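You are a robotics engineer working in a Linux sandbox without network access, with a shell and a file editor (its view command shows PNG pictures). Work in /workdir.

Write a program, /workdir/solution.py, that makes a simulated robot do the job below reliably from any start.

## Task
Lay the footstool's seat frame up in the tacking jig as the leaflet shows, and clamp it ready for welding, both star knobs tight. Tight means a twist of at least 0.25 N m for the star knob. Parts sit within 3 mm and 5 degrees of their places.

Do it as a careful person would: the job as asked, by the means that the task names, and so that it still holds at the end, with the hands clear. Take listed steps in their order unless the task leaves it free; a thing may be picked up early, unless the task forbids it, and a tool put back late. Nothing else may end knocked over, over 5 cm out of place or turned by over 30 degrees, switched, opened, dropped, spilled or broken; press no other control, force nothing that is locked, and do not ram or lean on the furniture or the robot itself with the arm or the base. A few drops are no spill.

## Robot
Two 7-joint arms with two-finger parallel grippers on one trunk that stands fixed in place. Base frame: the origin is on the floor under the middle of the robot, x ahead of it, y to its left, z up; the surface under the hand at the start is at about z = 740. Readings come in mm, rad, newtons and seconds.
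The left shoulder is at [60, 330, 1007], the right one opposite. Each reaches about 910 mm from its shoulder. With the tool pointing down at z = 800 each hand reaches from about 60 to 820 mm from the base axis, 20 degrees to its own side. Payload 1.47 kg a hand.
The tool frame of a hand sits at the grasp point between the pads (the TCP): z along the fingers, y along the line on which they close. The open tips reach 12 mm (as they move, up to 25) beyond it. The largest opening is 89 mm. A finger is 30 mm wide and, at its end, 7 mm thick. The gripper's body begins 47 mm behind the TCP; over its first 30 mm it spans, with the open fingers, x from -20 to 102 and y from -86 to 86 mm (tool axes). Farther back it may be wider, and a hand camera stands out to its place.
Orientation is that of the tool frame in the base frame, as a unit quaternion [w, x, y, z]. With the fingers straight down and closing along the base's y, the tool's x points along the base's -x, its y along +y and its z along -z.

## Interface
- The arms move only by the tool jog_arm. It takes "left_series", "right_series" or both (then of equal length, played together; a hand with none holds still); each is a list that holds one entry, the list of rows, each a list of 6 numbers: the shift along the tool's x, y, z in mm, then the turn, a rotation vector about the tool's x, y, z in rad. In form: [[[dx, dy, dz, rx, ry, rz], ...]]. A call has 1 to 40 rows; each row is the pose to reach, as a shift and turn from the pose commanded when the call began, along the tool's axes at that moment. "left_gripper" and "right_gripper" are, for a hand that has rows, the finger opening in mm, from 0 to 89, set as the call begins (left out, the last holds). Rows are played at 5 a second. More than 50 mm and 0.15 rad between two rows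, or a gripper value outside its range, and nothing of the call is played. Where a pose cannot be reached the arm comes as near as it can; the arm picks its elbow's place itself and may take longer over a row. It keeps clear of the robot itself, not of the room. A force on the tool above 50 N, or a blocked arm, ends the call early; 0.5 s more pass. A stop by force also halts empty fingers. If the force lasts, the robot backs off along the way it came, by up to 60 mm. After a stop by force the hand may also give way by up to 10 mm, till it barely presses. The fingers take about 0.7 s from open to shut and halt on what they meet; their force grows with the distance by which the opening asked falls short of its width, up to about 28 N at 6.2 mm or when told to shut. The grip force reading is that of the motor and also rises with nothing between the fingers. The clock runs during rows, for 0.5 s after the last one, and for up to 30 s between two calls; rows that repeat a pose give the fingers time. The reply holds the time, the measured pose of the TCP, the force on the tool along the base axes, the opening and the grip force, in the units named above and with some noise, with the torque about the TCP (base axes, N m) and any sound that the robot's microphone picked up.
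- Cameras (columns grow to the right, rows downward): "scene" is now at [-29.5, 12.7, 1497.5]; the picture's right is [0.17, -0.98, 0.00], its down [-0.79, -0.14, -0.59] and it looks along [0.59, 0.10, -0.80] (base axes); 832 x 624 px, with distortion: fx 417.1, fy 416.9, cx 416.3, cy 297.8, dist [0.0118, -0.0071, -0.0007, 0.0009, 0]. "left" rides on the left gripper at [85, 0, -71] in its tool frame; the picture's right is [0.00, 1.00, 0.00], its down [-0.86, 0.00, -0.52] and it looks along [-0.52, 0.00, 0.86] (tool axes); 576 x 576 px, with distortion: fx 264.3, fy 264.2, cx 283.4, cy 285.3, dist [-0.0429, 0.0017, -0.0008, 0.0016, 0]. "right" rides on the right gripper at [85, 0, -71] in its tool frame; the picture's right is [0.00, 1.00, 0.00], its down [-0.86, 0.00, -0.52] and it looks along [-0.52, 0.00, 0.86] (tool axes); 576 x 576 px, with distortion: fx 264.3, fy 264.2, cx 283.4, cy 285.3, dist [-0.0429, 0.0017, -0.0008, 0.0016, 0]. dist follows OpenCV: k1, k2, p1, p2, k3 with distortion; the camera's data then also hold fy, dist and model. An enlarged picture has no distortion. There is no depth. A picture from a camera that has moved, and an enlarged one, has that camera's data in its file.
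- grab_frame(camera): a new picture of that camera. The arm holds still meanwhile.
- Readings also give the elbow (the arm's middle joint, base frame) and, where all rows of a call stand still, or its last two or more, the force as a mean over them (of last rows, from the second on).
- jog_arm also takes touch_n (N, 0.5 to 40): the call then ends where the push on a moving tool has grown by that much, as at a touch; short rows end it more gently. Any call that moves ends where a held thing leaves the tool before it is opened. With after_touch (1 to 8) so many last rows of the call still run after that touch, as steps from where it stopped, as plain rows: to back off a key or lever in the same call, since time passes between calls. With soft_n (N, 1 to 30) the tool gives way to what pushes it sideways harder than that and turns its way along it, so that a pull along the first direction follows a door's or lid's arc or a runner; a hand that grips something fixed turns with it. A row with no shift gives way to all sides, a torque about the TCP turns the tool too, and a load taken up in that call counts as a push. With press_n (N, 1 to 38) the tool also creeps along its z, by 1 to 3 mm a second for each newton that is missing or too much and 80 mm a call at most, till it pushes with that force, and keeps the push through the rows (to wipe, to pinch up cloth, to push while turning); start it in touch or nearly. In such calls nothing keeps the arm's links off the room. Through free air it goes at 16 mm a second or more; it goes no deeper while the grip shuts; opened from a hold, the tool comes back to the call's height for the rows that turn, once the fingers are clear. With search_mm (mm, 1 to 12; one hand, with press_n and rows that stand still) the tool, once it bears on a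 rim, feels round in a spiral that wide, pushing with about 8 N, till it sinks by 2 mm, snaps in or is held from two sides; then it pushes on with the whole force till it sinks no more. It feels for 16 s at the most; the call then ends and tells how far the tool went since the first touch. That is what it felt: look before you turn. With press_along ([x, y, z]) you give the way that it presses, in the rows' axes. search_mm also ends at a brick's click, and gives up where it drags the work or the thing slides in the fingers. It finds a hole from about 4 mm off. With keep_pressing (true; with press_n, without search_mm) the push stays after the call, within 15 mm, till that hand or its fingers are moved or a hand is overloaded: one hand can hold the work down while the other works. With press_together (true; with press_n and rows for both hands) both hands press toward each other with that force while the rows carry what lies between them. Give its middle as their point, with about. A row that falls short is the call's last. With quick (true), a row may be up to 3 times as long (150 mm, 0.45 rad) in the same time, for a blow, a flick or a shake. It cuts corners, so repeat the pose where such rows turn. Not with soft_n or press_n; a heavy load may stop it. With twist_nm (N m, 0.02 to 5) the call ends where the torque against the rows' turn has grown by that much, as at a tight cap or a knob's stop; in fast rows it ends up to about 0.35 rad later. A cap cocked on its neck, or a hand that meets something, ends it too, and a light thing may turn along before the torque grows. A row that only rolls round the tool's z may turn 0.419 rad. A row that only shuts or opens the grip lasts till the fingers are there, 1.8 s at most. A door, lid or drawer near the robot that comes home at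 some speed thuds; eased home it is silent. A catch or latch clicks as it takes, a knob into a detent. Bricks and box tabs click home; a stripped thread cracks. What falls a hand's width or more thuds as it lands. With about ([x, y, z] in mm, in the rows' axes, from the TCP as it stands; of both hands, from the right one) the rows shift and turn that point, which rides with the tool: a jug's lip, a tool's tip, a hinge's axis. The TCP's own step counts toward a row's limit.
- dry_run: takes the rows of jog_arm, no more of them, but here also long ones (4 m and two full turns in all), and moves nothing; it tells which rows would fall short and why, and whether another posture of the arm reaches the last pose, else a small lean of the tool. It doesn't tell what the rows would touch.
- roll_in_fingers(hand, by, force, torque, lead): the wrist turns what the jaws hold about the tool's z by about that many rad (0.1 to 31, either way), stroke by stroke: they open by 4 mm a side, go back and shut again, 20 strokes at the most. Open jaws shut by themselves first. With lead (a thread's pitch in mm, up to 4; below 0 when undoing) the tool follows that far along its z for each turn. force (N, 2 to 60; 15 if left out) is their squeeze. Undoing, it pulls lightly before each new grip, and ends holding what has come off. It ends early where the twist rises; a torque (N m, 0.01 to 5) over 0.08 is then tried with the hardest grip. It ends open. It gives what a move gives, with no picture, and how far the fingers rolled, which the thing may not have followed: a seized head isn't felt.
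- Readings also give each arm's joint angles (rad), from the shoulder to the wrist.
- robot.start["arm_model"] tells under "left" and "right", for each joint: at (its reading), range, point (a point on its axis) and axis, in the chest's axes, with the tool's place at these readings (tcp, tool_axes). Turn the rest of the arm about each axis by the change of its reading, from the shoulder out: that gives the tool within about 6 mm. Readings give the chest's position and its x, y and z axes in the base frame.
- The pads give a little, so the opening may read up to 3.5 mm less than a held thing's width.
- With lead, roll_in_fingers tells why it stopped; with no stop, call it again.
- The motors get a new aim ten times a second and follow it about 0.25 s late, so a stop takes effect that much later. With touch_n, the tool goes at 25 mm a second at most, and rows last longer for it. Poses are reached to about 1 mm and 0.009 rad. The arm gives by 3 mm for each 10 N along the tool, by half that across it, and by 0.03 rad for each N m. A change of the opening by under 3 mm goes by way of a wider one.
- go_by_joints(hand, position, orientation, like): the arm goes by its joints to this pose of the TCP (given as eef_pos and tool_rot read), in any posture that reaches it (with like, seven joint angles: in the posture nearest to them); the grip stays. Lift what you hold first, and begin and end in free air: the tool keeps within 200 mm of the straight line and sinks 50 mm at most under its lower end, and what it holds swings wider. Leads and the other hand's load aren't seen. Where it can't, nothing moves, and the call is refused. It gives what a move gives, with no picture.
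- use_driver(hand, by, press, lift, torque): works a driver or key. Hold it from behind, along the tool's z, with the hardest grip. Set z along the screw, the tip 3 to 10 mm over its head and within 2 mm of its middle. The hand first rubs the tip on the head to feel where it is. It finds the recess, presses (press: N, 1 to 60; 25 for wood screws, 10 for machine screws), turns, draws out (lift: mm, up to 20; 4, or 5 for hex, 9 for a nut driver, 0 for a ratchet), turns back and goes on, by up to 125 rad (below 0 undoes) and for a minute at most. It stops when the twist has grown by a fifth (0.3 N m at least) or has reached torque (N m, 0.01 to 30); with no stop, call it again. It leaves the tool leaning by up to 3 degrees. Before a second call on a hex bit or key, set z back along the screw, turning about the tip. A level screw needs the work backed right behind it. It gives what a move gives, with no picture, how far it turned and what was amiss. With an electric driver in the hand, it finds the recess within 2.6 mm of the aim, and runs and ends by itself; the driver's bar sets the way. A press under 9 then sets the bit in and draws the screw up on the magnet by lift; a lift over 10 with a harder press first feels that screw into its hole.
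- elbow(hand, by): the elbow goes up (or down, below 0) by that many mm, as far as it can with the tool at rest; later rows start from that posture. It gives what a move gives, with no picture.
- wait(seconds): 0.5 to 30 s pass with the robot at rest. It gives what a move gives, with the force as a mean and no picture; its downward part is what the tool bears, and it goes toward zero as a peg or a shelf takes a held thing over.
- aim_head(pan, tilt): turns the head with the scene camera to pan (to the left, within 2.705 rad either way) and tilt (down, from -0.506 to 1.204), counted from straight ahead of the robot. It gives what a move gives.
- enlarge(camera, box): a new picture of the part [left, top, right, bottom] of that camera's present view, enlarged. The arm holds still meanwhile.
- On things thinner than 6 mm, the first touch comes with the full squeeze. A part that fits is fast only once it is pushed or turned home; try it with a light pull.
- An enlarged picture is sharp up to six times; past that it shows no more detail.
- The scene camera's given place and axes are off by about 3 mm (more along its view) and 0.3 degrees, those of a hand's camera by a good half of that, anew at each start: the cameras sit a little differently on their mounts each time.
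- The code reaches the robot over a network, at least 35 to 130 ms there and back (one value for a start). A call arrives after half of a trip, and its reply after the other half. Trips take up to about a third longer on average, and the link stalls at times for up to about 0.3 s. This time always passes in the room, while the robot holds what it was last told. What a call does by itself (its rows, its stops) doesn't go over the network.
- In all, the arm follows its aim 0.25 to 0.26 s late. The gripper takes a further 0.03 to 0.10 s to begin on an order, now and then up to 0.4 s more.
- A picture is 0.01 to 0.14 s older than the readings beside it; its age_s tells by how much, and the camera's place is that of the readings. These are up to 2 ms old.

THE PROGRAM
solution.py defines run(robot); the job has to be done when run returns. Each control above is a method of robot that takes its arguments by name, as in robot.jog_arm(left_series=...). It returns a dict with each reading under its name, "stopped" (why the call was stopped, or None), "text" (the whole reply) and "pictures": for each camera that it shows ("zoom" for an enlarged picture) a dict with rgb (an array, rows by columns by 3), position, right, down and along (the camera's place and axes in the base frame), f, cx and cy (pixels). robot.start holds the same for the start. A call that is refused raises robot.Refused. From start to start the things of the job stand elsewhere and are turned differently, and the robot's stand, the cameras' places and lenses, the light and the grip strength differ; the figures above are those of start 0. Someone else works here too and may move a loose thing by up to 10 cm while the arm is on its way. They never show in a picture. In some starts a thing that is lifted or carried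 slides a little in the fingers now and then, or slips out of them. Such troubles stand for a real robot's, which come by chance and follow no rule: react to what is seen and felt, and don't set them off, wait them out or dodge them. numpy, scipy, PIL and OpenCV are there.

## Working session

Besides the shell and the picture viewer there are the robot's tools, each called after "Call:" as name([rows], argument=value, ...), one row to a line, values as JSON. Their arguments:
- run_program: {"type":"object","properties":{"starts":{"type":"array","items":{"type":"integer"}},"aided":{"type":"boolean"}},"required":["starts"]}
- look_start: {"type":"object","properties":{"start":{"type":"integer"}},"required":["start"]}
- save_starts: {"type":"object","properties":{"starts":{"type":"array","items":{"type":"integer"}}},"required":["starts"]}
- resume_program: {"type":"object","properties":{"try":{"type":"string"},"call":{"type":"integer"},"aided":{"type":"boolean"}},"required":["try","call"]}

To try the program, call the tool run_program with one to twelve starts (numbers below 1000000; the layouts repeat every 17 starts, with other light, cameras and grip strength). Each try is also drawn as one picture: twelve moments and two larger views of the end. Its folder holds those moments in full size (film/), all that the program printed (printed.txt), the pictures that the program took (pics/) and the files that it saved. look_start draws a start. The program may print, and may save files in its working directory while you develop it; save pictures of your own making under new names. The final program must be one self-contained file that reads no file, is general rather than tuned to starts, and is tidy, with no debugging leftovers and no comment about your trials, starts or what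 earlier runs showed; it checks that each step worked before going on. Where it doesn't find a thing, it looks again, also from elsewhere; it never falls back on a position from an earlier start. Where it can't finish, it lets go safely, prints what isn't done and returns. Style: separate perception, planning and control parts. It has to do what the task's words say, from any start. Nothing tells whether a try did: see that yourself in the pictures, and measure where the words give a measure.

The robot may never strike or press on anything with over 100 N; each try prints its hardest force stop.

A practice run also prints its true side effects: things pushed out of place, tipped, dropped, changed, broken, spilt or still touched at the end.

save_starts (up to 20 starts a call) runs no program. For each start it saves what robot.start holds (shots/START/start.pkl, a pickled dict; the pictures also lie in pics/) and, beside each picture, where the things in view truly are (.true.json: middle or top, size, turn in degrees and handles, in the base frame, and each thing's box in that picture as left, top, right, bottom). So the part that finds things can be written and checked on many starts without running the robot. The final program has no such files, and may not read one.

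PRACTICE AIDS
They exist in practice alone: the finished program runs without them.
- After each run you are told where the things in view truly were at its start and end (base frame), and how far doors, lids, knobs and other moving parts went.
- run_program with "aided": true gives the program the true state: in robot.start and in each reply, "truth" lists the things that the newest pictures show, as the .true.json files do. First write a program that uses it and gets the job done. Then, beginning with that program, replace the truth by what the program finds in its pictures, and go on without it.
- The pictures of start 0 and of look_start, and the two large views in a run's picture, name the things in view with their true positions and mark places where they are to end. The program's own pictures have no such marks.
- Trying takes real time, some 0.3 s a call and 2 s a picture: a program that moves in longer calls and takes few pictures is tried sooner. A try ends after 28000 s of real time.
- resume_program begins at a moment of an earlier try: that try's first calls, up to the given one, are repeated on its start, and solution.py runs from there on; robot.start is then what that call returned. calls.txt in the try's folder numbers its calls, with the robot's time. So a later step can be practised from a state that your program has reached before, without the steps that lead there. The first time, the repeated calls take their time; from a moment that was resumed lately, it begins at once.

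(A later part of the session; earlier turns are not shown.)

```bash
cd /workdir && cat dev/src/00_head.py dev/src/10_models.py dev/src/20_views.py
```

```text
"""Lay the footstool's seat frame up in the tacking jig and clamp it.

The leaflet's order is kept: stop pins, long tubes, short tubes, thin tubes,
leg sockets, clamp bars, star knobs.  The file has five parts: models (shapes
of the parts, the jig and the robot), perception, planning, control and the job.
Lengths are in mm, angles in rad; a pose is a 4 x 4 matrix in the base frame.
"""
import contextlib
import copy
import functools
import itertools
from dataclasses import dataclass, replace

import cv2
import numpy as np
from scipy.optimize import least_squares, linear_sum_assignment
from scipy.spatial import ConvexHull
from scipy.spatial.transform import Rotation

# =============================================================================
# Geometry
# =============================================================================

X, Y, Z = np.eye(3)


def unit(v):
    return v / np.maximum(np.linalg.norm(v, axis=-1, keepdims=True), 1e-9)


def wrap(angle):
    return (angle + np.pi) % (2 * np.pi) - np.pi


def shift(vector):
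    """The pose (or stack of poses) that shifts by a vector."""
    vector = np.asarray(vector, float)
    pose = np.tile(np.eye(4), vector.shape[:-1] + (1, 1))
    pose[..., :3, 3] = vector
    return pose


def turn(vector):
    """The pose (or stack of poses) that turns by a rotation vector."""
    vector = np.asarray(vector, float)
    pose = np.tile(np.eye(4), vector.shape[:-1] + (1, 1))
    matrices = Rotation.from_rotvec(vector.reshape(-1, 3)).as_matrix()
    pose[..., :3, :3] = matrices.reshape(vector.shape[:-1] + (3, 3))
    return pose


def spin(axis, angles):
    """Turns about one axis by one angle or by many."""
    return turn(np.multiply.outer(angles, axis))


def inverse(pose):
    return np.linalg.inv(pose)


def carry(pose, points):
    """Points given in the frame of a pose (or of each of a stack), in the outer frame."""
    moved = np.asarray(points, float) @ np.swapaxes(pose[..., :3, :3], -1, -2)
    return moved + (pose[..., None, :3, 3] if pose.ndim > 2 else pose[:3, 3])


def rotation_vector(pose):
    return Rotation.from_matrix(pose[..., :3, :3]).as_rotvec()


def heading(vector):
    return np.arctan2(vector[..., 1], vector[..., 0])


def angle_between(a, b):
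    return np.arccos(np.clip(np.sum(unit(a) * unit(b), axis=-1), -1, 1))


def box_corners(low, high):
    return np.array(list(itertools.product(*zip(low, high))), float)


def circle(radius, z=0.0, count=24):
    angles = np.linspace(0, 2 * np.pi, count, endpoint=False)
    return np.c_[radius * np.cos(angles), radius * np.sin(angles), np.full(count, z)]


def lathe(*profile, count=24):
    """The corners of a solid of revolution, from (radius, height) pairs."""
    return np.vstack([circle(radius, z, count) for radius, z in profile])


def skin(solids, spacing):
    """Points spread over the faces of convex solids."""
    points = list(solids)
    for corners in solids:
        for triangle in corners[ConvexHull(corners).simplices]:
            count = int(np.linalg.norm(triangle - np.roll(triangle, 1, 0), axis=1).max() * 2 / spacing) + 1
            a, b = np.triu_indices(count + 1)
            points.append(np.c_[a, b - a, count - b] @ triangle / count)
    points = np.vstack(points)
    return points[np.unique(np.round(points / spacing), axis=0, return_index=True)[1]]


def mirrored(x, y):
    return [(sx * x, sy * y) for sx in (-1, 1) for sy in (-1, 1)]


# =============================================================================
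# Models
# =============================================================================
# The jig's frame lies in the middle of the plate's top, with y along its long side.

BENCH_Z = 740.0
BOARD_Z = 750.0
PLATE_Z = 766.0
PLATE = np.array([115.0, 160.0, 16.0])      # half depth, half length, thickness
HOLES = np.array([(x, y, 0.0) for x, y in mirrored(97.5, 110)])
RING_RADIUS = 9.4
PEGS = mirrored(57, 107)
STUDS = [(0, -78), (0, 78)]
STUD_TOP = 46.0
STOP_HEIGHT = 10.0
STOPS = [(sorted((sx * x0, sx * x1)), sorted((sy * y0, sy * y1)))
         for x0, x1, y0, y1 in [(44, 60, 8, 16), (44, 60, 29, 37), (44, 60, 53, 61),
                                (57.5, 69.5, 62, 86), (68, 92, 140.5, 152.5),
                                (26, 44, 140.5, 152.5), (26, 40, 109, 119.5)]
         for sx, sy in mirrored(1, 1)]

# Solids are convex, and given by their corners.  The plate and a pin rack sit on one board.
PLATE_SOLID = box_corners(-PLATE, PLATE * (1, 1, 0))
STOP_SOLIDS = [box_corners((xs[0], ys[0], 0), (xs[1], ys[1], STOP_HEIGHT)) for xs, ys in STOPS]
BOARD_SOLID = box_corners((-200, -430, -26), (130, 430, -16))
RACK_SOLID = box_corners((-174, 371, -16), (4, 399, -4))
JIG_SOLIDS = [BOARD_SOLID, RACK_SOLID, PLATE_SOLID, *STOP_SOLIDS,
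              *[lathe((10.4, 0), (10.4, 12), (7.5, 17)) + (x, y, 0) for x, y in PEGS],
              *[lathe((4, 0), (4, STUD_TOP), count=12) + (x, y, 0) for x, y in STUDS]]

UPRIGHT, LYING, INVERTED = "upright", "lying", "inverted"
ATTITUDES = {UPRIGHT: np.eye(4), LYING: turn(np.pi / 2 * Y), INVERTED: turn(np.pi * X)}


@dataclass(frozen=True, eq=False)
class Kind:
    """A kind of part.  Its frame lies in its middle, z up as it sits in the jig, x along a rod."""
    name: str
    pieces: list        # (solid, colour); the first piece is the one to grip
    width: float        # across the jaws
    places: list        # its poses in the jig's frame
    repeats: int        # how often its shape repeats round z
    attitudes: tuple    # how it can come to rest
    reversible: bool    # whether it may go in upside down
    face: tuple = None  # (solid, colour) to look for, where the sides mirror what is round them

    @property
    def is_rod(self):
        return self.repeats == 2

    @property
    def looks(self):
        return [self.face] if self.face else self.pieces

    @property
    def corners(self):
        return np.vstack([solid for solid, _ in self.pieces])

    @property
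    def half(self):
        return self.corners.max(0)


def rod(name, size, chamfer, colour, places, yaw=0.0, face=None):
    halves = np.array(size) / 2 - chamfer * np.array([Y, Z])
    solid = np.unique(np.vstack([box_corners(-half, half) for half in halves]), axis=0)
    return Kind(name, [(solid, colour)], size[1],
                [shift(place) @ turn(yaw * Z) for place in places], 2, (UPRIGHT,), True, face)


def star(*profile):
    """A five-lobed solid of revolution, with a flank toward +x."""
    corners = lathe(*profile, count=40)
    corners[:, :2] -= 1.5 * np.cos(5 * heading(corners))[:, None] * unit(corners[:, :2])
    return corners


PIN = Kind("stop pin", [(lathe((7, -14), (7, 18.5), (4.75, 22)), "blue"),
                        (lathe((2.5, -22), (4, -19.5), (4, -14), count=16), "steel")],
           14.0, [shift(hole + 14 * Z) for hole in HOLES], 24, (UPRIGHT, LYING), False)
LONG_TUBE = rod("long tube", (280, 20, 20), 1.4, "dark", [(-80, 0, 10), (80, 0, 10)], np.pi / 2)
SHORT_TUBE = rod("short tube", (139, 20, 20), 1.4, "dark", [(0, -130, 10), (0, 130, 10)])
THIN_TUBE = rod("thin tube", (139, 15, 15), 1.2, "steel", [(0, y, 7.5) for y in (-45, 0, 45)],
                face=(box_corners((-69.5, -6.7, 6.9), (69.5, 6.7, 7.1)), "steel"))
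SOCKET = Kind("leg socket", [(lathe((12.5, -21), (12.5, 21)), "dark")],
              25.0, [shift((x, y, 21)) for x, y in mirrored(56.5, 106.5)], 24, (UPRIGHT, LYING), True)
BAR = rod("clamp bar", (184, 20, 12), 0.0, "red", [(x, y, 26) for x, y in STUDS])
KNOB = Kind("star knob", [(star((16.5, -3), (18.5, -1), (18.5, 13), (16.5, 15)), "dark"),
                          (lathe((8.75, -15), (8.75, -3)), "brass")],
            37.8, [shift((x, y, 47)) for x, y in STUDS], 5, (UPRIGHT, LYING, INVERTED), False)
LEAFLET_ORDER = (PIN, LONG_TUBE, SHORT_TUBE, THIN_TUBE, SOCKET, BAR, KNOB)
THREAD_PITCH = 1.25


@dataclass(eq=False)
class Part:
    kind: Kind
    pose: np.ndarray
    match: float = 0.0      # how well the pictures bore it out, from 0 to 1
    place: int = None       # which of its kind's places it sits in

    @property
    def middle(self):
        return self.pose[:3, 3]

    @property
    def solids(self):
        return [carry(self.pose, solid) for solid, _ in self.kind.pieces]

    @property
    def attitude(self):
        if abs(self.pose[2, 2]) < 0.7:
            return LYING
        return UPRIGHT if self.pose[2, 2] > 0 or self.kind.reversible else INVERTED

    @property
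    def resting_frame(self):
        """A frame in its middle with z upward, and with x along it if it lies."""
        if self.attitude != LYING:
            return self.pose if self.pose[2, 2] > 0 else self.pose @ ATTITUDES[INVERTED]
        axis = self.pose[:3, 2]
        return shift(self.middle) @ turn(heading(axis) * Z) @ turn(-np.arcsin(axis[2]) * Y)


# The robot.  A tool pose with no lean and no yaw has its camera toward +x.
SIDES = {"left": 1, "right": -1}
SHOULDERS = {side: np.array([60.0, 330.0 * sign, 1007.0]) for side, sign in SIDES.items()}
DOWNWARD = np.diag([1.0, -1.0, -1.0, 1.0])
HAND_CAMERA = shift((85, 0, -71)) @ turn(-0.5434 * Y) @ turn(np.pi / 2 * Z)
MAX_OPENING = 89.0
PAD_HALF_WIDTH = 16.0


def tip_reach(opening):
    """How far the fingertips stand beyond the TCP; they swing on links."""
    return -28.4 + np.sqrt(53.6 ** 2 - (opening / 2 - 9.5) ** 2)


def finger_solids(opening):
    """Pad, bracket and links of both fingers as convex solids in the tool frame."""
    inner, tip = opening / 2, tip_reach(opening)

    def slab(half_width, *outline):
        return np.array([(x, inner + y, tip + z) for x in (-half_width, half_width)
                         for y, z in outline], float)

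    finger = [slab(PAD_HALF_WIDTH, (0, 0), (6.5, 0), (6.5, -41), (0, -41)),
              slab(8.5, (6, -6), (12.5, -7), (12.5, -45), (6, -45)),
              slab(14, (2, -40), (15, -40), (15, -72), (2, -72)),
              slab(9, (12, -44), (28, -56), (49, -68), (44, -85), (12, -72))]
    return finger + [solid * (1, -1, 1) for solid in finger]


HAND_SOLIDS = [
    np.vstack([box_corners((-21, -53, -46), (32, 53, -46)),
               box_corners((-38, -53, -150), (38, 53, -150))]),     # body
    lathe((55, -150), (55, -290), count=12),                        # flange and wrist
    box_corners((-58, -30, -122), (-30, 30, -82)),                  # box on its back
    np.array([(x, y, z) for y in (-14, 14)
              for x, z in ((73, -78), (95, -65), (111, -86), (87, -101))], float),   # camera
    np.array([(x, y, z) for y in (-7, 7)
              for x, z in ((30, -135), (30, -120), (85, -88), (85, -102))], float)]  # its stalk


# =============================================================================
# Perception: cameras and calibration
# =============================================================================

def given_camera_pose(picture):
    pose = shift(picture["position"])
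    axes = np.column_stack([picture["right"], picture["down"], picture["along"]])
    pose[:3, :3] = Rotation.from_matrix(axes).as_matrix()
    return pose


class Camera:
    """What has been learnt about one camera: the errors of its given pose, and its colour cast."""

    def __init__(self):
        self.base_error = np.zeros(6)       # shift and turn along the base axes
        self.mount_error = np.zeros(6)      # shift and turn along its own axes
        self.gains = np.ones(3, np.float32)

    def true_pose(self, given):
        pose = turn(-self.base_error[3:]) @ given
        pose[:3, 3] = given[:3, 3] - self.base_error[:3]
        return pose @ shift(self.mount_error[:3]) @ turn(self.mount_error[3:])


class View:
    """An undistorted picture with its camera, and the robot's solids that may hide things."""

    def __init__(self, picture, camera, tool=None, blockers=()):
        self.rgb = np.asarray(picture["rgb"])
        self.focal = float(picture["f"])
        self.centre = np.array([picture["cx"], picture["cy"]]) - 0.5     # pixels count from their middles
        self.given = given_camera_pose(picture)
        self.camera = camera
        self.tool = tool
        self.blockers = list(blockers)
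        self.size = np.array(self.rgb.shape[1::-1])
        self.refresh()

    def refresh(self):
        """Take up the camera's calibration as it now stands."""
        self.pose = self.camera.true_pose(self.given)
        self.eye = self.pose[:3, 3]
        self._cache = {}

    def project(self, points):
        local = (np.asarray(points, float) - self.eye) @ self.pose[:3, :3]
        return local[..., :2] / np.maximum(local[..., 2:], 1.0) * self.focal + self.centre

    def on_plane(self, pixels, z):
        flat = (np.asarray(pixels, float) - self.centre) / self.focal
        rays = np.concatenate([flat, np.ones_like(flat[..., :1])], -1) @ self.pose[:3, :3].T
        return self.eye + rays * (z - self.eye[2]) / np.minimum(rays[..., 2:], -1e-3)

    def pixels_per_mm(self, point):
        return self.focal / max((point - self.eye) @ self.pose[:3, 2], 1.0)

    def ignoring(self, solids):
        """The same view, with what lies behind or before some more solids left out."""
        view = copy.copy(self)
        view._cache = {**self._cache, "free": self.free * (1 - self.silhouette(solids, 2))}
        return view

    def cached(self, name, make):
        if name not in self._cache:
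            self._cache[name] = make()
        return self._cache[name]

    @property
    def colour(self):
        """The picture with the camera's colour cast taken out."""
        return self.rgb * self.camera.gains

    @property
    def free(self):
        """1 where the robot is not in the way."""
        return self.cached("free", lambda: 1 - self.silhouette(self.blockers, 2))

    @property
    def smooth(self):
        return self.cached("smooth", lambda: cv2.GaussianBlur(self.colour, (0, 0), 0.9))

    def likeness(self, colour):
        """How much each pixel looks like one of the named colours, from 0 to 1."""
        maps = self.cached("likeness", lambda: {name: (255 * likeness).astype(np.uint8)
                                                for name, likeness in sort_colours(self.smooth).items()})
        return maps[colour] / np.float32(255)

    def silhouette(self, solids, margin=0):
        """The pixels that convex solids cover, widened by a margin in pixels."""
        mask = np.zeros(self.rgb.shape[:2], np.uint8)
        for corners in solids:
            depth = (corners - self.eye) @ self.pose[:3, 2]
            if depth.max() > 10 and (depth.min() > 10 or len(corners := self._clip(corners, depth))):
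                outline = cv2.convexHull(np.clip(self.project(corners), -3e4, 3e4).astype(np.float32))
                cv2.fillConvexPoly(mask, np.round(outline * 8).astype(np.int32), 1, shift=3)
        return grow(mask, margin)

    @staticmethod
    def _clip(corners, depth, near=10.0):
        """Cut off what lies behind the lens."""
        ahead, behind = corners[depth > near], corners[depth <= near]
        a, b = depth[depth > near][:, None, None], depth[depth <= near][None, :, None]
        cuts = ahead[:, None] + (behind[None] - ahead[:, None]) * (a - near) / (a - b)
        return np.vstack([ahead, cuts.reshape(-1, 3)])

    def sample(self, image, points, outside=0):
        """An image's values where a 2-D grid of points appears."""
        return sample(image, self.project(points), outside)

    def level(self, image, grid, z):
        """An image as it would be if all that it shows lay flat on a grid at height z."""
        plane = np.column_stack([grid.step * Y, grid.step * X, np.r_[grid.low, z] - self.eye])
        lens = np.array([[self.focal, 0, self.centre[0]], [0, self.focal, self.centre[1]], [0, 0, 1]])
        return cv2.warpPerspective(image, lens @ self.pose[:3, :3].T @ plane, grid.shape[::-1],
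                                   flags=cv2.INTER_LINEAR | cv2.WARP_INVERSE_MAP)


def sample(image, pixels, outside=0):
    pixels = np.clip(pixels, -1e4, 1e4).astype(np.float32)
    return cv2.remap(image, pixels[..., 0], pixels[..., 1], cv2.INTER_LINEAR,
                     borderMode=cv2.BORDER_CONSTANT, borderValue=(outside,) * 4)


def disc(radius):
    span = np.arange(-int(radius), int(radius) + 1)
    return (np.hypot(*np.meshgrid(span, span)) <= radius + 0.3).astype(np.uint8)


def grow(image, radius):
    return cv2.dilate(image, disc(radius)) if radius >= 1 else image


class Grid:
    """A level raster; rows run along the base's x and columns along its y."""

    def __init__(self, low, high, step):
        self.low, self.step = np.array(low[:2], float), step
        self.shape = tuple(np.round((np.array(high[:2]) - self.low) / step).astype(int) + 1)

    def points(self, z):
        cells = np.moveaxis(np.indices(self.shape), 0, -1)
        return np.dstack([self.low + cells * self.step, np.broadcast_to(z, self.shape)])

    def cells(self, points):
        return (np.asarray(points)[..., :2] - self.low) / self.step

    def place(self, cell):
        return self.low + np.asarray(cell) * self.step

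    def footprint(self, corners):
        """The cells under a convex solid."""
        mask = np.zeros(self.shape, np.uint8)
        outline = cv2.convexHull(self.cells(corners)[:, ::-1].astype(np.float32))
        return cv2.fillConvexPoly(mask, np.round(outline * 8).astype(np.int32), 1, shift=3)


def ramp(values, low, high):
    return np.clip((values - low) / (high - low), 0, 1).astype(np.float32)


def tints(colour):
    """Warmth (red against blue) and greenness of each pixel, whatever its brightness."""
    red, green, blue = np.moveaxis(np.log(colour + 8), -1, 0)
    return red - blue, green - (red + blue) / 2


def sort_colours(colour):
    warmth, greenness = tints(colour)
    value = colour.mean(-1)
    neutral = ramp(np.abs(warmth - 0.05), 0.33, 0.22) * ramp(greenness, 0.08, 0.03)
    unlike_floor = ramp(greenness + value / 1000, 0.065, 0.03)
    return {"blue": ramp(-warmth, 0.25, 0.55),
            "red": ramp(-greenness, 0.12, 0.28) * ramp(warmth, 0.2, 0.45),
            "dark": neutral * ramp(value + 500 * greenness, 125, 85) * (0.75 + 0.25 * unlike_floor),
            "steel": neutral * ramp(greenness, -0.06, -0.03)
            * (0.6 * ramp(value, 50, 105) + 0.4 * ramp(value, 105, 220)),
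            "brass": ramp(warmth, 0.3, 0.7) * ramp(greenness, -0.1, 0),
            "wood": ramp(warmth, 0.22, 0.34) * ramp(greenness, -0.06, -0.01),
            "green": ramp(greenness, 0.04, 0.09) * ramp(warmth, 0.4, 0.25),
            "white": ramp(value, 130, 150)}


def find_jig(view):
    """The jig's pose to a few mm, from its pattern of yellow stops on grey; or None."""
    grid = Grid((150, -600), (1050, 600), 3.0)
    colour = view.level(view.colour, grid, PLATE_Z + STOP_HEIGHT / 2)
    warmth = tints(colour)[0]
    yellow = ramp(warmth, 0.3, 0.8)
    grey = ramp(-np.abs(warmth), -0.35, -0.2) * ramp(colour.mean(-1), 35, 60)
    patch = Grid((-210, -210), (210, 210), grid.step)
    best = (0.0, None)
    for yaw in np.radians(np.arange(-90, 90, 3)):
        turned = turn(yaw * Z)
        on_stops = sum(patch.footprint(carry(turned, stop)) for stop in STOP_SOLIDS).clip(0, 1)
        between = patch.footprint(carry(turned, PLATE_SOLID)) * (1 - grow(on_stops, 2))
        score = (mean_under(yellow, on_stops) - mean_under(yellow, between)) \
            * mean_under(grey, between)
        cell = np.unravel_index(score.argmax(), score.shape)
        if score[cell] > best[0]:
            best = (score[cell], shift((*grid.place(cell), PLATE_Z)) @ turned)
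    return best[1] if best[0] > 0.25 else None


def mean_under(image, stencil):
    """The image's mean under a stencil, for every place of the stencil's middle."""
    kernel = stencil.astype(np.float32) / max(stencil.sum(), 1)
    return cv2.filter2D(image, -1, kernel, borderType=cv2.BORDER_CONSTANT)


def find_ring(view, near):
    """The pixel at the middle of the blue ring round a hole that lies near a point; or None."""
    grid = Grid(near - 24, near + 24, 0.2)
    points = grid.points(near[2])
    blueness = cv2.GaussianBlur(-tints(view.sample(view.colour, points))[0], (0, 0), 1.5)
    plain, blue = np.median(blueness), np.percentile(blueness, 96)
    if blue - plain < 0.3:
        return None
    mask = (blueness > (plain + blue) / 2) & (view.sample(view.free, points) > 0)
    outlines = cv2.findContours(mask.astype(np.uint8), cv2.RETR_EXTERNAL, cv2.CHAIN_APPROX_NONE)[0]
    if not outlines:
        return None
    rim = grid.place(max(outlines, key=len)[:, 0, ::-1]) - near[:2]
    middle = np.linalg.lstsq(np.c_[2 * rim, np.ones(len(rim))], (rim ** 2).sum(1), rcond=None)[0][:2]
    radii = np.linalg.norm(rim - middle, axis=1)
    if radii.std() > 0.3 or abs(radii.mean() - RING_RADIUS) > 1.0:
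        return None
    return view.project(near + (*middle, 0))


def balance_colours(camera, views, jig):
    """Set a camera's gains so that the bare middle of the steel plate comes out grey."""
    patch = carry(jig, Grid((-20, -50), (20, 50), 2.0).points(0.0))
    seen = [view.sample(view.rgb, patch)[view.sample(view.free, patch) > 0] for view in views]
    grey = np.median(np.vstack(seen), axis=0)
    camera.gains = (grey.mean() / grey).astype(np.float32)


def fit_base_error(camera, views):
    """Find the part of a hand camera's error that stays put in the base frame as the hand turns."""
    def misfit(x):
        camera.base_error = x[:6]
        mount = HAND_CAMERA @ shift(x[6:9]) @ turn(x[9:])
        gaps = np.array([inverse(view.tool @ mount) @ camera.true_pose(view.given) for view in views])
        return np.r_[gaps[:, :3, 3].ravel() / 0.15, rotation_vector(gaps).ravel() / 0.0008,
                     x / np.tile(np.repeat((2.0, 0.004), 3), 2)]

    camera.base_error = least_squares(misfit, np.zeros(12), x_scale="jac").x[:6]


def calibrate(views, jig):
    """Fit the jig's pose and the cameras' mounts to the rings that the views show.

    Returns the jig's pose and the misfit in mm; None for a camera that saw too few rings.
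    """
    cameras = list({id(view.camera): view.camera for view in views}.values())
    sightings = [(view, hole, pixel) for view in views for hole in HOLES
                 if (pixel := find_ring(view, carry(jig, hole))) is not None]
    if any(sum(view.camera is camera for view, _, _ in sightings) < 3 for camera in cameras):
        return None
    spread = np.concatenate([np.repeat((2.0, 0.004), 3) * (1 if any(
        view.camera is camera and view.tool is not None for view in views) else 2)
        for camera in cameras])

    def apply(x):
        for camera, error in zip(cameras, x[4:].reshape(-1, 6)):
            camera.mount_error = error
        for view in views:
            view.refresh()
        return shift(x[:3]) @ jig @ turn(x[3] * Z)

    def misfit(x):
        pose = apply(x)
        errors = [(view.project(carry(pose, hole)) - pixel) / view.pixels_per_mm(carry(pose, hole))
                  for view, hole, pixel in sightings]
        return np.r_[np.ravel(errors) / 0.2, x[4:] / spread, x[2] / 1.0]

    fit = least_squares(misfit, np.zeros(4 + len(spread)), x_scale="jac", loss="soft_l1", f_scale=2)
    return apply(fit.x), 0.2 * np.std(fit.fun[:2 * len(sightings)])
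```

```bash
cd /workdir && cat dev/src/25_terrain.py dev/src/30_parts.py dev/src/40_kin.py
```

```text
# =============================================================================
# Perception: the lie of the land
# =============================================================================

class Terrain:
    """A map of heights over the bench in 1 mm cells; all below a height counts as solid."""

    def __init__(self, grid, heights):
        self.grid, self.heights = grid, heights
        self._widened = {0: heights}

    def with_solids(self, solids):
        heights = self.heights.copy()
        for corners in solids:
            cells = self.grid.cells(corners)
            low = np.clip(cells.min(0).astype(int) - 1, 0, None)
            window = heights[low[0]:max(int(cells[:, 0].max()) + 2, 0),
                             low[1]:max(int(cells[:, 1].max()) + 2, 0)]
            if window.size:
                patch = Grid(self.grid.place(low), self.grid.place(low + window.shape - 1), self.grid.step)
                np.maximum(window, patch.footprint(corners) * np.float32(corners[:, 2].max()), out=window)
        return Terrain(self.grid, heights)

    def with_parts(self, parts):
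        return self.with_solids([solid for part in parts for solid in part.solids])

    def at(self, points, margin=0):
        """The greatest height within a margin of each point."""
        if margin not in self._widened:
            coarse = 1 if margin < 8 else 3
            pooled = cv2.dilate(self.heights, np.ones((coarse, coarse), np.uint8))
            pooled = grow(pooled[coarse // 2::coarse, coarse // 2::coarse], margin / coarse)
            self._widened[margin] = np.pad(pooled.repeat(coarse, 0).repeat(coarse, 1), (0, 3), "edge")
        cells = np.clip(self.grid.cells(points) + 0.5, 0, np.subtract(self.grid.shape, 1)).astype(np.int32)
        return self._widened[margin][cells[..., 0], cells[..., 1]]

    def hides(self, points, eye):
        """Which points cannot be seen from an eye."""
        steps = np.array([4, 7, 11, 16, 22, 29, 37, 46, 56, 67, 79, 92])[:, None]
        rays = points[:, None] + unit(eye - points)[:, None] * steps
        return (rays[..., 2] < self.at(rays) - 0.5).any(1)


def work_area(jig, step):
    return Grid(jig[:3, 3] - (360, 660, 0), jig[:3, 3] + (400, 660, 0), step)


def find_bench(views, jig):
    """The bench's top as a thin solid: the rectangle round the green that all views agree on."""
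    grid = work_area(jig, 2.0)
    green = (colour_slice(views, grid, BENCH_Z, "green") > 0.5).astype(np.uint8)
    green = cv2.morphologyEx(green, cv2.MORPH_OPEN, disc(3)) | grid.footprint(carry(jig, BOARD_SOLID))
    labels = cv2.connectedComponents(grow(green, 4))[1]
    green &= labels == labels[tuple(grid.cells(jig[:3, 3]).astype(int))]
    corners = cv2.boxPoints(cv2.minAreaRect(grid.place(np.argwhere(green)).astype(np.float32)))
    return np.c_[corners, np.full(4, BENCH_Z)]


def strange_pixels(view, jig, bench, parts):
    """Masks of what a view shows that is neither bench, board nor floor, and of where it can tell."""
    board, *fixtures = (carry(jig, solid) for solid in JIG_SOLIDS)
    plain = (view.likeness("green") > 0.4) \
        | (view.likeness("wood") > 0.4) & (view.silhouette([board], 2) > 0) \
        | (view.likeness("white") < 0.5) & (view.silhouette([bench - (bench - bench.mean(0)) / 80]) == 0)
    known = view.silhouette(fixtures + [solid for part in parts for solid in part.solids],
                            2.5 * view.pixels_per_mm(jig[:3, 3]))
    telling = view.free * (1 - known)
    strange = cv2.morphologyEx((~plain).astype(np.uint8), cv2.MORPH_CLOSE, disc(2))
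    return strange * telling, telling


def find_clutter(views, jig, bench, parts):
    """The heights of all else that stands on the bench, carved out of the room by the views."""
    grid = work_area(jig, 4.0)
    masks = [strange_pixels(view, jig, bench, parts) for view in views]
    heights, stands = np.zeros(grid.shape, np.float32), np.zeros(grid.shape, np.uint8)
    for z in BENCH_Z + np.arange(16, 180, 12):
        strange, telling = (sum(view.level(mask[index], grid, z) for view, mask in zip(views, masks))
                            for index in (0, 1))
        filled = ((strange >= 0.8 * telling) & (strange >= 2)).astype(np.uint8)
        filled = cv2.morphologyEx(filled, cv2.MORPH_OPEN, disc(1))
        filled = cv2.morphologyEx(filled, cv2.MORPH_CLOSE, disc(4))
        heights[filled > 0] = z + 10
        stands |= filled * (z < BENCH_Z + 45)
    heights[heights > BENCH_Z + 175] = BENCH_Z + 400
    heights = grow(heights * stands * grid.footprint(bench), 1)
    fine = work_area(jig, 1.0)
    return cv2.resize(heights, None, fx=4, fy=4, interpolation=cv2.INTER_NEAREST)[
        2:fine.shape[0] + 2, 2:fine.shape[1] + 2]


# =============================================================================
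# Perception: parts
# =============================================================================

GOOD_MATCH = 0.65
CONTRASTS = np.array([[0.33, 0.33, 0.33], [1.0, 0, -1.0], [-1.6, 3.2, -1.6]], np.float32)


def outline(view, part, spacing):
    """Points along a part's outline in a view: where they are, outward normals, and their piece."""
    hulls, found = [], []
    for index, (solid, _) in enumerate(part.kind.looks):
        solid = carry(part.pose, solid)
        pixels = view.project(solid)
        first = cv2.convexHull(pixels.astype(np.float32), returnPoints=False)[:, 0]
        second = np.roll(first, -1)
        sides = pixels[second] - pixels[first]
        lengths = np.linalg.norm(sides, axis=1)
        ends = np.cumsum(lengths)
        along = np.arange(spacing / 2, ends[-1], spacing)
        side = np.searchsorted(ends, along)
        share = ((ends[side] - along) / lengths[side])[:, None]
        normals = unit(sides)[:, ::-1] * (1, -1)
        hulls.append((normals, np.sum(normals * pixels[first], axis=1)))
        found.append((share * solid[first[side]] + (1 - share) * solid[second[side]],
                      normals[side], np.full(len(side), index)))
    points, normals, pieces = map(np.concatenate, zip(*found))
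    pixels, keep = view.project(points), np.ones(len(points), bool)
    for index, (faces, offsets) in enumerate(hulls):
        keep &= (pieces == index) | ((pixels @ faces.T - offsets).max(1) > 1.5)
    if part.kind.face:      # a face's long edges count only where no side shows beyond them
        beyond = (view.project(part.solids[0]) @ normals.T).max(0) - np.sum(normals * pixels, axis=1)
        at_end = np.abs((points - part.middle) @ part.pose[:3, 0]) > part.kind.half[0] - 0.1
        keep &= at_end | (beyond < 2.5 * view.pixels_per_mm(part.middle))
    return points[keep], normals[keep], pieces[keep]


@dataclass
class Edges:
    """The edges that one view shows near a part's outline."""
    points: np.ndarray      # on the model
    planes: np.ndarray      # normals of the planes through the eye and the outline
    gaps: np.ndarray        # from the model out to the edge, in mm
    strength: np.ndarray    # how much they look like the part's edges
    hollow: np.ndarray      # where the part's colour is missing inside the outline
    noise: float            # in mm


def find_edges(view, part, reach, terrain=None):
    """Look across the outline, so many mm each way, for where the part's colour ends; or None."""
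    scale = view.pixels_per_mm(part.middle)
    corners = view.project(carry(part.pose, part.kind.corners))
    if (not 0.3 < scale < 25 or np.ptp(corners, axis=0).max() > 2e4
            or (corners.max(0) < 0).any() or (corners.min(0) > view.size).any()):
        return None
    points, normals, pieces = outline(view, part, max(2.0, (2.5 if part.kind.is_rod else 1.2) * scale))
    if not len(points):
        return None
    stride = max(0.5, reach * scale / 24)
    margin = int(np.ceil(max(2.0, 0.7 * scale) / stride))
    count = int(np.ceil(max(reach * scale, 1.5) / stride))
    offsets = np.arange(-count - margin, count + margin + 1) * stride
    pixels = view.project(points)[:, None] + normals[:, None] * offsets[:, None]
    free = sample(view.free, pixels) > 0
    seen = free[:, count:count + 2 * margin + 1].all(1)
    if terrain is not None:
        seen &= ~terrain.hides(points, view.eye)
    if seen.sum() < 3:
        return None
    points, normals, pieces, pixels, free = (a[seen] for a in (points, normals, pieces, pixels, free))
    colours = sample(view.smooth, pixels)
    likeness, colours = sort_colours(colours), colours @ CONTRASTS.T
    like = np.choose(pieces[:, None], [likeness[colour] for _, colour in part.kind.looks])
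    glare = likeness["steel"]
    inner, outer = slice(0, -2 * margin), slice(2 * margin, None)
    slope = np.linalg.norm(np.gradient(colours, axis=1), axis=2)[:, margin:-margin] / stride
    contrast = np.linalg.norm(colours[:, outer] - colours[:, inner], axis=2) \
        / (colours[:, outer, 0] + colours[:, inner, 0] + 20)
    fitness = np.clip(0.1 + like[:, inner] - 0.75 * like[:, outer], 0, 1) * ramp(contrast, 0, 0.25)
    score = np.sqrt(slope) * fitness * (free[:, inner] & free[:, outer])
    score *= 1 - 0.3 * np.linspace(-1, 1, score.shape[1]) ** 2
    rows, best = np.arange(len(points)), score.argmax(1).clip(1, score.shape[1] - 2)
    before, top, after = (slope[rows, best + step] for step in (-1, 0, 1))
    nudge = np.clip((after - before) / 2 / np.maximum(2 * top - before - after, 1e-3), -1, 1)
    local = (points - view.eye) @ view.pose[:3, :3]
    planes = np.c_[normals, -np.sum(normals * local[:, :2], axis=1) / local[:, 2]]
    gaps = (best + nudge - count) * stride * local[:, 2] / view.focal / np.linalg.norm(planes, axis=1)
    return Edges(points, unit(planes) @ view.pose[:3, :3].T, gaps, ramp(fitness[rows, best], 0.05, 0.4),
                 (np.maximum(like, glare)[:, :count + margin].max(1) < 0.15) & (pieces == 0),
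                 0.15 + 0.4 / scale + (0.25 if view.tool is None else 0))


def fit_part(part, views, slack, reaches, axes, terrain):
    """The part moved so that its outlines lie on the edges in the views.

    slack tells how freely it may shift along and turn about the given axes.
    """
    basis = np.kron(np.eye(2), axes[:3, :3]) * np.asarray(slack, float)
    state, fitted = np.zeros(6), replace(part)
    for reach in reaches:
        found = [edges for view in views if (edges := find_edges(view, fitted, reach, terrain))]
        if not found:
            return replace(part, match=0.0)
        points, planes, gaps, strength = (np.concatenate([getattr(edges, name) for edges in found])
                                          for name in ("points", "planes", "gaps", "strength"))
        noise = np.concatenate([np.full(len(edges.gaps), edges.noise) for edges in found])
        slopes = np.c_[planes, np.cross(points - fitted.middle, planes)] @ basis
        step = np.zeros(6)
        for tolerance in (reach, reach / 2, reach / 4, reach / 6):
            weights = strength / (4 * noise ** 2) \
                / (1 + ((gaps - slopes @ step) / (tolerance + noise)) ** 2) ** 2
            step = np.linalg.solve(slopes.T * weights @ slopes + np.eye(6),
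                                   slopes.T @ (weights * gaps) - state)
        state += step
        move = basis @ state
        fitted.pose = shift(part.middle + move[:3]) @ turn(move[3:]) @ shift(-part.middle) @ part.pose
    fitted.match = rate_match(fitted, found, gaps - slopes @ step)
    return fitted


def rate_match(part, found, misfits):
    """How well the edges bear a part out.  Of many views, the worst is taken to be blocked."""
    votes = [edges.strength * ramp(np.abs(misfit) - edges.noise, 1.3, 0.4) - 1.5 * edges.hollow
             for edges, misfit in zip(found, np.split(misfits, np.cumsum([len(e.gaps) for e in found])))]
    order = np.argsort([vote.mean() for vote in votes])[len(found) > 2:]
    votes = np.concatenate([votes[index] for index in order])
    ends = np.abs(np.vstack([found[index].planes for index in order]) @ part.pose[:3, 0]) > 0.3
    if part.kind.is_rod and ends.any():
        return float(0.6 * votes.mean() + 0.4 * votes[ends].mean())
    return float(votes.mean())


def colour_slice(views, grid, z, colour):
    """Where on a level all views agree that they see a colour."""
    seen = [view.level(view.free, grid, z) for view in views]
    votes = sum(view.level(view.likeness(colour), grid, z) * mask for view, mask in zip(views, seen))
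    count = sum(seen)
    return (votes / np.maximum(count, 1)).astype(np.float32) ** 2 * (count >= min(2, len(views)))


def guess_parts(kind, attitude, views, grid, floor_z, allowed, count):
    """Rough poses of parts of one kind that rest in some attitude on a level."""
    (solid, colour), rest = kind.looks[0], ATTITUDES[attitude]
    z = floor_z - carry(rest, kind.corners)[:, 2].min()
    evidence = colour_slice(views, grid, z + carry(rest, solid)[:, 2].mean(), colour)
    if (evidence * allowed).max() < 0.3:
        return []
    radius = grid.step * np.ceil((np.linalg.norm(kind.half) + 12) / grid.step)
    patch = Grid((-radius, -radius), (radius, radius), grid.step)
    if kind.is_rod:
        yaws = np.arange(0, np.pi, 8 / kind.half[0])
    else:
        yaws = np.arange(0, np.pi, np.pi / 12) if attitude == LYING else np.zeros(1)
    centred = carry(rest, solid - solid.mean(0))
    best, best_yaw = np.zeros(grid.shape, np.float32), np.zeros(grid.shape)
    for yaw in yaws:
        inside = patch.footprint(carry(turn(yaw * Z), centred))
        around = grow(inside, 10 / grid.step) - grow(inside, 3 / grid.step)
        score = cv2.filter2D(evidence, -1, inside / inside.sum() - around / around.sum(),
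                             borderType=cv2.BORDER_CONSTANT) * allowed
        best_yaw[score > best] = yaw
        best = np.maximum(best, score)
    guesses = []
    while len(guesses) < count and best.max() > 0.2:
        cell = np.unravel_index(best.argmax(), best.shape)
        middle = np.r_[grid.place(cell), z]
        if attitude == LYING:
            turns = [0] if kind.reversible else [0, np.pi]
        else:
            turns = np.arange(3) * 2 * np.pi / 15 if kind is KNOB else [0]
        poses = [turn((best_yaw[cell] + extra) * Z) @ rest for extra in turns]
        guesses.append([Part(kind, shift(middle - carry(pose, solid.mean(0)) * (1, 1, 0)) @ pose)
                        for pose in poses])
        best[grow(grid.footprint(guesses[-1][0].solids[0]), 4 / grid.step) > 0] = 0
    return guesses


def level_axes(part):
    """Upright axes with y across the part."""
    return turn(heading(part.resting_frame[:3, 0]) * Z)


def shows_yaw(part):
    return part.kind.repeats <= 5 or part.attitude == LYING


def settle(part, views, terrain):
    """Fit a part that lies about: flat on a surface if that suits the views, else aslant."""
    axes = level_axes(part)
    yaw = 0.2 if shows_yaw(part) else 1e-3
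    flat = fit_part(part, views, (5, 5, 0.05, 1e-3, 1e-3, yaw), (6, 4, 2.5, 1.5), axes, terrain)
    if 0.2 < flat.match < 0.93 and (part.kind.is_rod or part.attitude == LYING):
        aslant = fit_part(flat, views, (5, 5, 4, 1e-3, 0.1, yaw), (6, 4, 3, 2, 1.5), axes, terrain)
        if aslant.match > flat.match + 0.06:
            return aslant
    return flat


def overlap(a, b):
    """Whether two parts would take up the same room."""
    inner = [carry(part.pose, 0.8 * part.kind.pieces[0][0]) for part in (a, b)]
    if inner[0][:, 2].min() > inner[1][:, 2].max() or inner[1][:, 2].min() > inner[0][:, 2].max():
        return False
    hulls = [cv2.convexHull(points[:, :2].astype(np.float32)) for points in inner]
    return cv2.intersectConvexConvex(*hulls)[0] > 0


def find_parts(wanted, views, terrain, grid, known=()):
    """Search a grid for parts besides the known ones; wanted tells how many of each kind at the most."""
    levels = [BENCH_Z, BOARD_Z, PLATE_Z]
    if known:       # a part that was dropped may rest on the stops or on other parts
        levels += [BOARD_Z + 20, PLATE_Z + STOP_HEIGHT, PLATE_Z + 20, PLATE_Z + 32]
    found = []
    for kind in sorted(wanted, key=lambda kind: -kind.half[0]):
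        ground = terrain.with_parts([*known, *found]).at(grid.points(0.0))
        candidates = []
        for floor_z in levels:
            borne = (np.abs(ground - floor_z) < 3).astype(np.uint8)
            reach = kind.half[0] / 2 if known and kind.is_rod else 8
            allowed = grow(borne, reach / grid.step) * (ground < floor_z + 11)
            for attitude in kind.attitudes:
                for variants in guess_parts(kind, attitude, views, grid, floor_z, allowed, wanted[kind] + 3):
                    candidates.append(max((settle(guess, views, terrain) for guess in variants),
                                          key=lambda part: part.match))
        for part in sorted(candidates, key=lambda part: -part.match):
            if (part.match > GOOD_MATCH and not any(overlap(part, other) for other in [*known, *found])
                    and sum(other.kind is kind for other in found) < wanted[kind]):
                found.append(part)
    return found


def relocate(part, views, terrain):
    """Fit anew a part that is taken to rest where it was last seen."""
    yaw = 0.01 if part.kind.is_rod else 0.1 if shows_yaw(part) else 1e-3
    return fit_part(part, views, (1.0, 1.0, 0.05, 1e-3, 1e-3, yaw), (4, 2.5, 1.5), level_axes(part), terrain)


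def locate_in_hand(part, tool, views, terrain):
    """Fit a held part; it may have slid or pitched between the pads, and a knob may have spun."""
    across = tool[:3, 1]
    forward = unit(np.cross(across, part.pose[:3, 2]))
    axes = np.column_stack([forward, across, np.cross(forward, across)])
    spun = 0.15 if part.kind is KNOB else 0.002
    firm = fit_part(part, views, (0.3, 0.1, 0.3, 0.002, 0.005, spun), (2, 1.5), axes, terrain)
    best, to_beat = firm, firm.match + 0.1
    for offset in (0, 0), (0, -9), (0, -18), (12, -4), (-12, -4), (24, 0), (-24, 0), (0, 9):
        guess = replace(part, pose=shift(axes[:, ::2] @ offset) @ part.pose)
        if to_beat < 1:
            slid = fit_part(guess, views, (3, 0.1, 3, 0.002, 0.1, spun), (8, 5, 3, 2, 1.5), axes, terrain)
            if slid.match > to_beat:
                best, to_beat = slid, slid.match + 0.05
        to_beat = max(to_beat, 0.5)
    return best


def locate_in_jig(part, views, terrain):
    """Fit a part that should sit in its place; it may be a little off or askew."""
    yaw = 1e-3 if part.kind.repeats > 5 else 0.3 if part.kind is KNOB else 0.03
    return fit_part(part, views, (1, 1, 1, 0.01, 0.01, yaw), (4, 2.5, 1.5), level_axes(part), terrain)


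def locate_on_stud(knob, views, terrain):
    """Fit a knob that may stand anywhere on the thread above its place."""
    guesses = [replace(knob, pose=shift(rise * Z) @ knob.pose) for rise in (0, 4, 8, 12)]
    return max((locate_in_jig(guess, views, terrain) for guess in guesses), key=lambda part: part.match)


def misplacement(part, goal):
    """How far a part is from a pose, in mm and in rad, whichever way round it lies."""
    offset = np.linalg.norm(part.middle - goal[:3, 3])
    axes = (0, 2) if part.kind.is_rod else (2,)
    angles = [angle_between(part.pose[:3, axis], goal[:3, axis]) for axis in axes]
    return offset, max(min(angle, np.pi - angle) if part.kind.reversible else angle for angle in angles)

# =============================================================================
# Planning: the arms' reach
# =============================================================================

UPPER_ARM, FOREARM = np.hypot(52.5, 293.0), np.hypot(77.5, 342.5)
FOREARM_BEND = np.arctan2(77.5, 342.5)
UPPER_ARM_BEND = np.arctan2(52.5, 293.0)
WRIST_OFFSET, WRIST_TO_TCP = 76.0, 246.8
HAND_SPINE = np.array([(0, 0, 0), (85, 0, -85), (0, 0, -120), (0, 0, -WRIST_TO_TCP)])


def solve_arm(side, tools):
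    """Joint angles with the elbow up for a stack of tool poses; also the wrists and forearms."""
    axis = tools[:, :3, 2]
    flange = tools[:, :3, 3] - WRIST_TO_TCP * axis - SHOULDERS[side]
    forward = unit(flange)
    for _ in range(10):
        wrist = flange - WRIST_OFFSET * unit(forward - axis * np.sum(forward * axis, -1, keepdims=True))
        distance = np.linalg.norm(wrist, axis=-1)
        span = np.clip(distance, 100, UPPER_ARM + FOREARM - 1e-6)
        pan, rise = heading(wrist), np.arcsin(wrist[:, 2] / distance)
        lower = rise - FOREARM_BEND - np.arccos(
            (FOREARM ** 2 + span ** 2 - UPPER_ARM ** 2) / (2 * FOREARM * span))
        forward = np.c_[np.cos(pan) * np.cos(lower), np.sin(pan) * np.cos(lower), np.sin(lower)]
    upper = rise + UPPER_ARM_BEND + np.arccos(
        (UPPER_ARM ** 2 + span ** 2 - FOREARM ** 2) / (2 * UPPER_ARM * span))
    across = np.c_[-np.sin(pan), np.cos(pan), np.zeros_like(pan)]
    forearm = np.stack([np.cross(across, forward), across, forward], axis=1)
    hand = forearm @ tools[:, :3, :3] * (-1, -1, 1)
    flip = -SIDES[side]
    joints = np.c_[flip * pan, np.pi / 2 - upper, np.zeros_like(pan), upper - lower,
                   flip * np.arctan2(hand[:, 1, 2], hand[:, 0, 2]),
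                   np.arccos(np.clip(hand[:, 2, 2], -1, 1)),
                   flip * np.arctan2(hand[:, 2, 1], -hand[:, 2, 0])]
    return joints, wrist + SHOULDERS[side], forward


def clearances(side, tools, wrists):
    """How far a hand stays from its own arm's column, from the other's, and from the other, parked hand."""
    spine = np.concatenate([carry(tools, HAND_SPINE), wrists[:, None]], axis=1)
    own, other = (np.linalg.norm(spine[..., :2] - SHOULDERS[side][:2] * (1, sign), axis=2).min(1)
                  for sign in (1, -1))
    parked = carry(parking_pose(side), HAND_SPINE) * (1, -1, 1)
    return own, other, np.linalg.norm(spine[:, :, None] - parked, axis=3).min((1, 2))


def strain(side, tools):
    """How awkward each tool pose is for an arm: 0 when easy, infinite when out of reach."""
    joints, wrists, _ = solve_arm(side, tools.reshape(-1, 4, 4))
    distance = np.linalg.norm(wrists - SHOULDERS[side], axis=1)
    own, other, parked = clearances(side, tools.reshape(-1, 4, 4), wrists)
    zones = ((distance, 605, 641), (-distance, -270, -200), (joints[:, 3], 2.75, 3.05),
             (np.abs(joints[:, 4]), 1.6, 2.5), (-joints[:, 5], -0.55, -0.28),
             (joints[:, 5], 2.3, 2.7), (np.abs(joints[:, 6]), 2.0, 2.8), (joints[:, 0], 1.2, 1.6),
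             (-own, -200, -155), (-other, -270, -205), (-parked, -250, -180))    # (value, easy, limit)
    cost = np.zeros(len(joints))
    for value, easy, limit in zones:
        excess = np.maximum(value - easy, 0) / (limit - easy)
        cost += np.where(excess > 1, np.inf, excess ** 2)
    return cost.reshape(tools.shape[:-2])


def lean_and_yaw(side, tool):
    """Split a tool's orientation into a lean from the vertical and a yaw that the wrist can wind to."""
    axis = tool[:3, 2]
    lean = unit(np.cross(-Z, axis)) * angle_between(-Z, axis)
    outward = heading(tool[:3, 3] - WRIST_TO_TCP * axis - SHOULDERS[side])
    return lean, outward + wrap(heading((turn(-lean) @ tool)[:3, 0]) - outward)


def glide(side, start, end, step):
    """Tool poses from start (left out) to end, no more than a step apart, easing in and out."""
    (lean0, yaw0), (lean1, yaw1) = lean_and_yaw(side, start), lean_and_yaw(side, end)
    travel = end[:3, 3] - start[:3, 3]
    turning = np.linalg.norm(lean1 - lean0) + abs(yaw1 - yaw0)
    count = max(1, int(np.ceil(max(np.linalg.norm(travel) / step, turning / 0.14))))
    speeds = np.ones(count) if count < 3 else np.r_[0.5, np.ones(count - 1), 0.5]
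    share = np.cumsum(speeds)[:, None] / speeds.sum()
    return shift(start[:3, 3] + share * travel) @ turn(lean0 + share * (lean1 - lean0)) \
        @ spin(Z, yaw0 + share[:, 0] * (yaw1 - yaw0)) @ DOWNWARD


def viewing_poses(target, yaws, tilts, distances, raises=(0.25,)):
    """Tool poses whose camera sees a target at some distance, a little above the picture's middle."""
    yaw, tilt, distance, up = np.array(list(itertools.product(yaws, tilts, distances, raises))).T
    sight = np.c_[np.zeros_like(up), -np.sin(up), np.cos(up)] * distance[:, None]
    tools = spin(Z, yaw) @ DOWNWARD @ spin(Y, tilt)
    tools[:, :3, 3] = target - (tools @ HAND_CAMERA @ shift(sight))[:, :3, 3]
    return tools


def overview_pose(side, target, yaw, tilt, distance):
    """A reachable pose, high over the bench, that comes near the wished view of a target; or None."""
    yaws, tilts = yaw + np.linspace(-0.6, 0.6, 7), tilt + np.linspace(-0.45, 0.6, 8)
    tools = viewing_poses(target, yaws, tilts, [distance], (0.1, 0.2, 0.3))
    wish = np.array([abs(a - yaw) + abs(b - tilt) + abs(c - 0.2) for a, b, c in
                     itertools.product(yaws, tilts, (0.1, 0.2, 0.3))])
    cost = wish + 0.5 * strain(side, tools) + np.where(tools[:, 2, 3] < BENCH_Z + 170, np.inf, 0)
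    return tools[cost.argmin()] if np.isfinite(cost.min()) else None


@functools.cache
def parking_pose(side):
    """Off to the side, where the arm hides nothing from the head and its camera has the jig in view."""
    return viewing_poses(np.array([600.0, 0.0, 800.0]), [1.9 * SIDES[side]], [-0.8], [680], (0.15,))[0]
```

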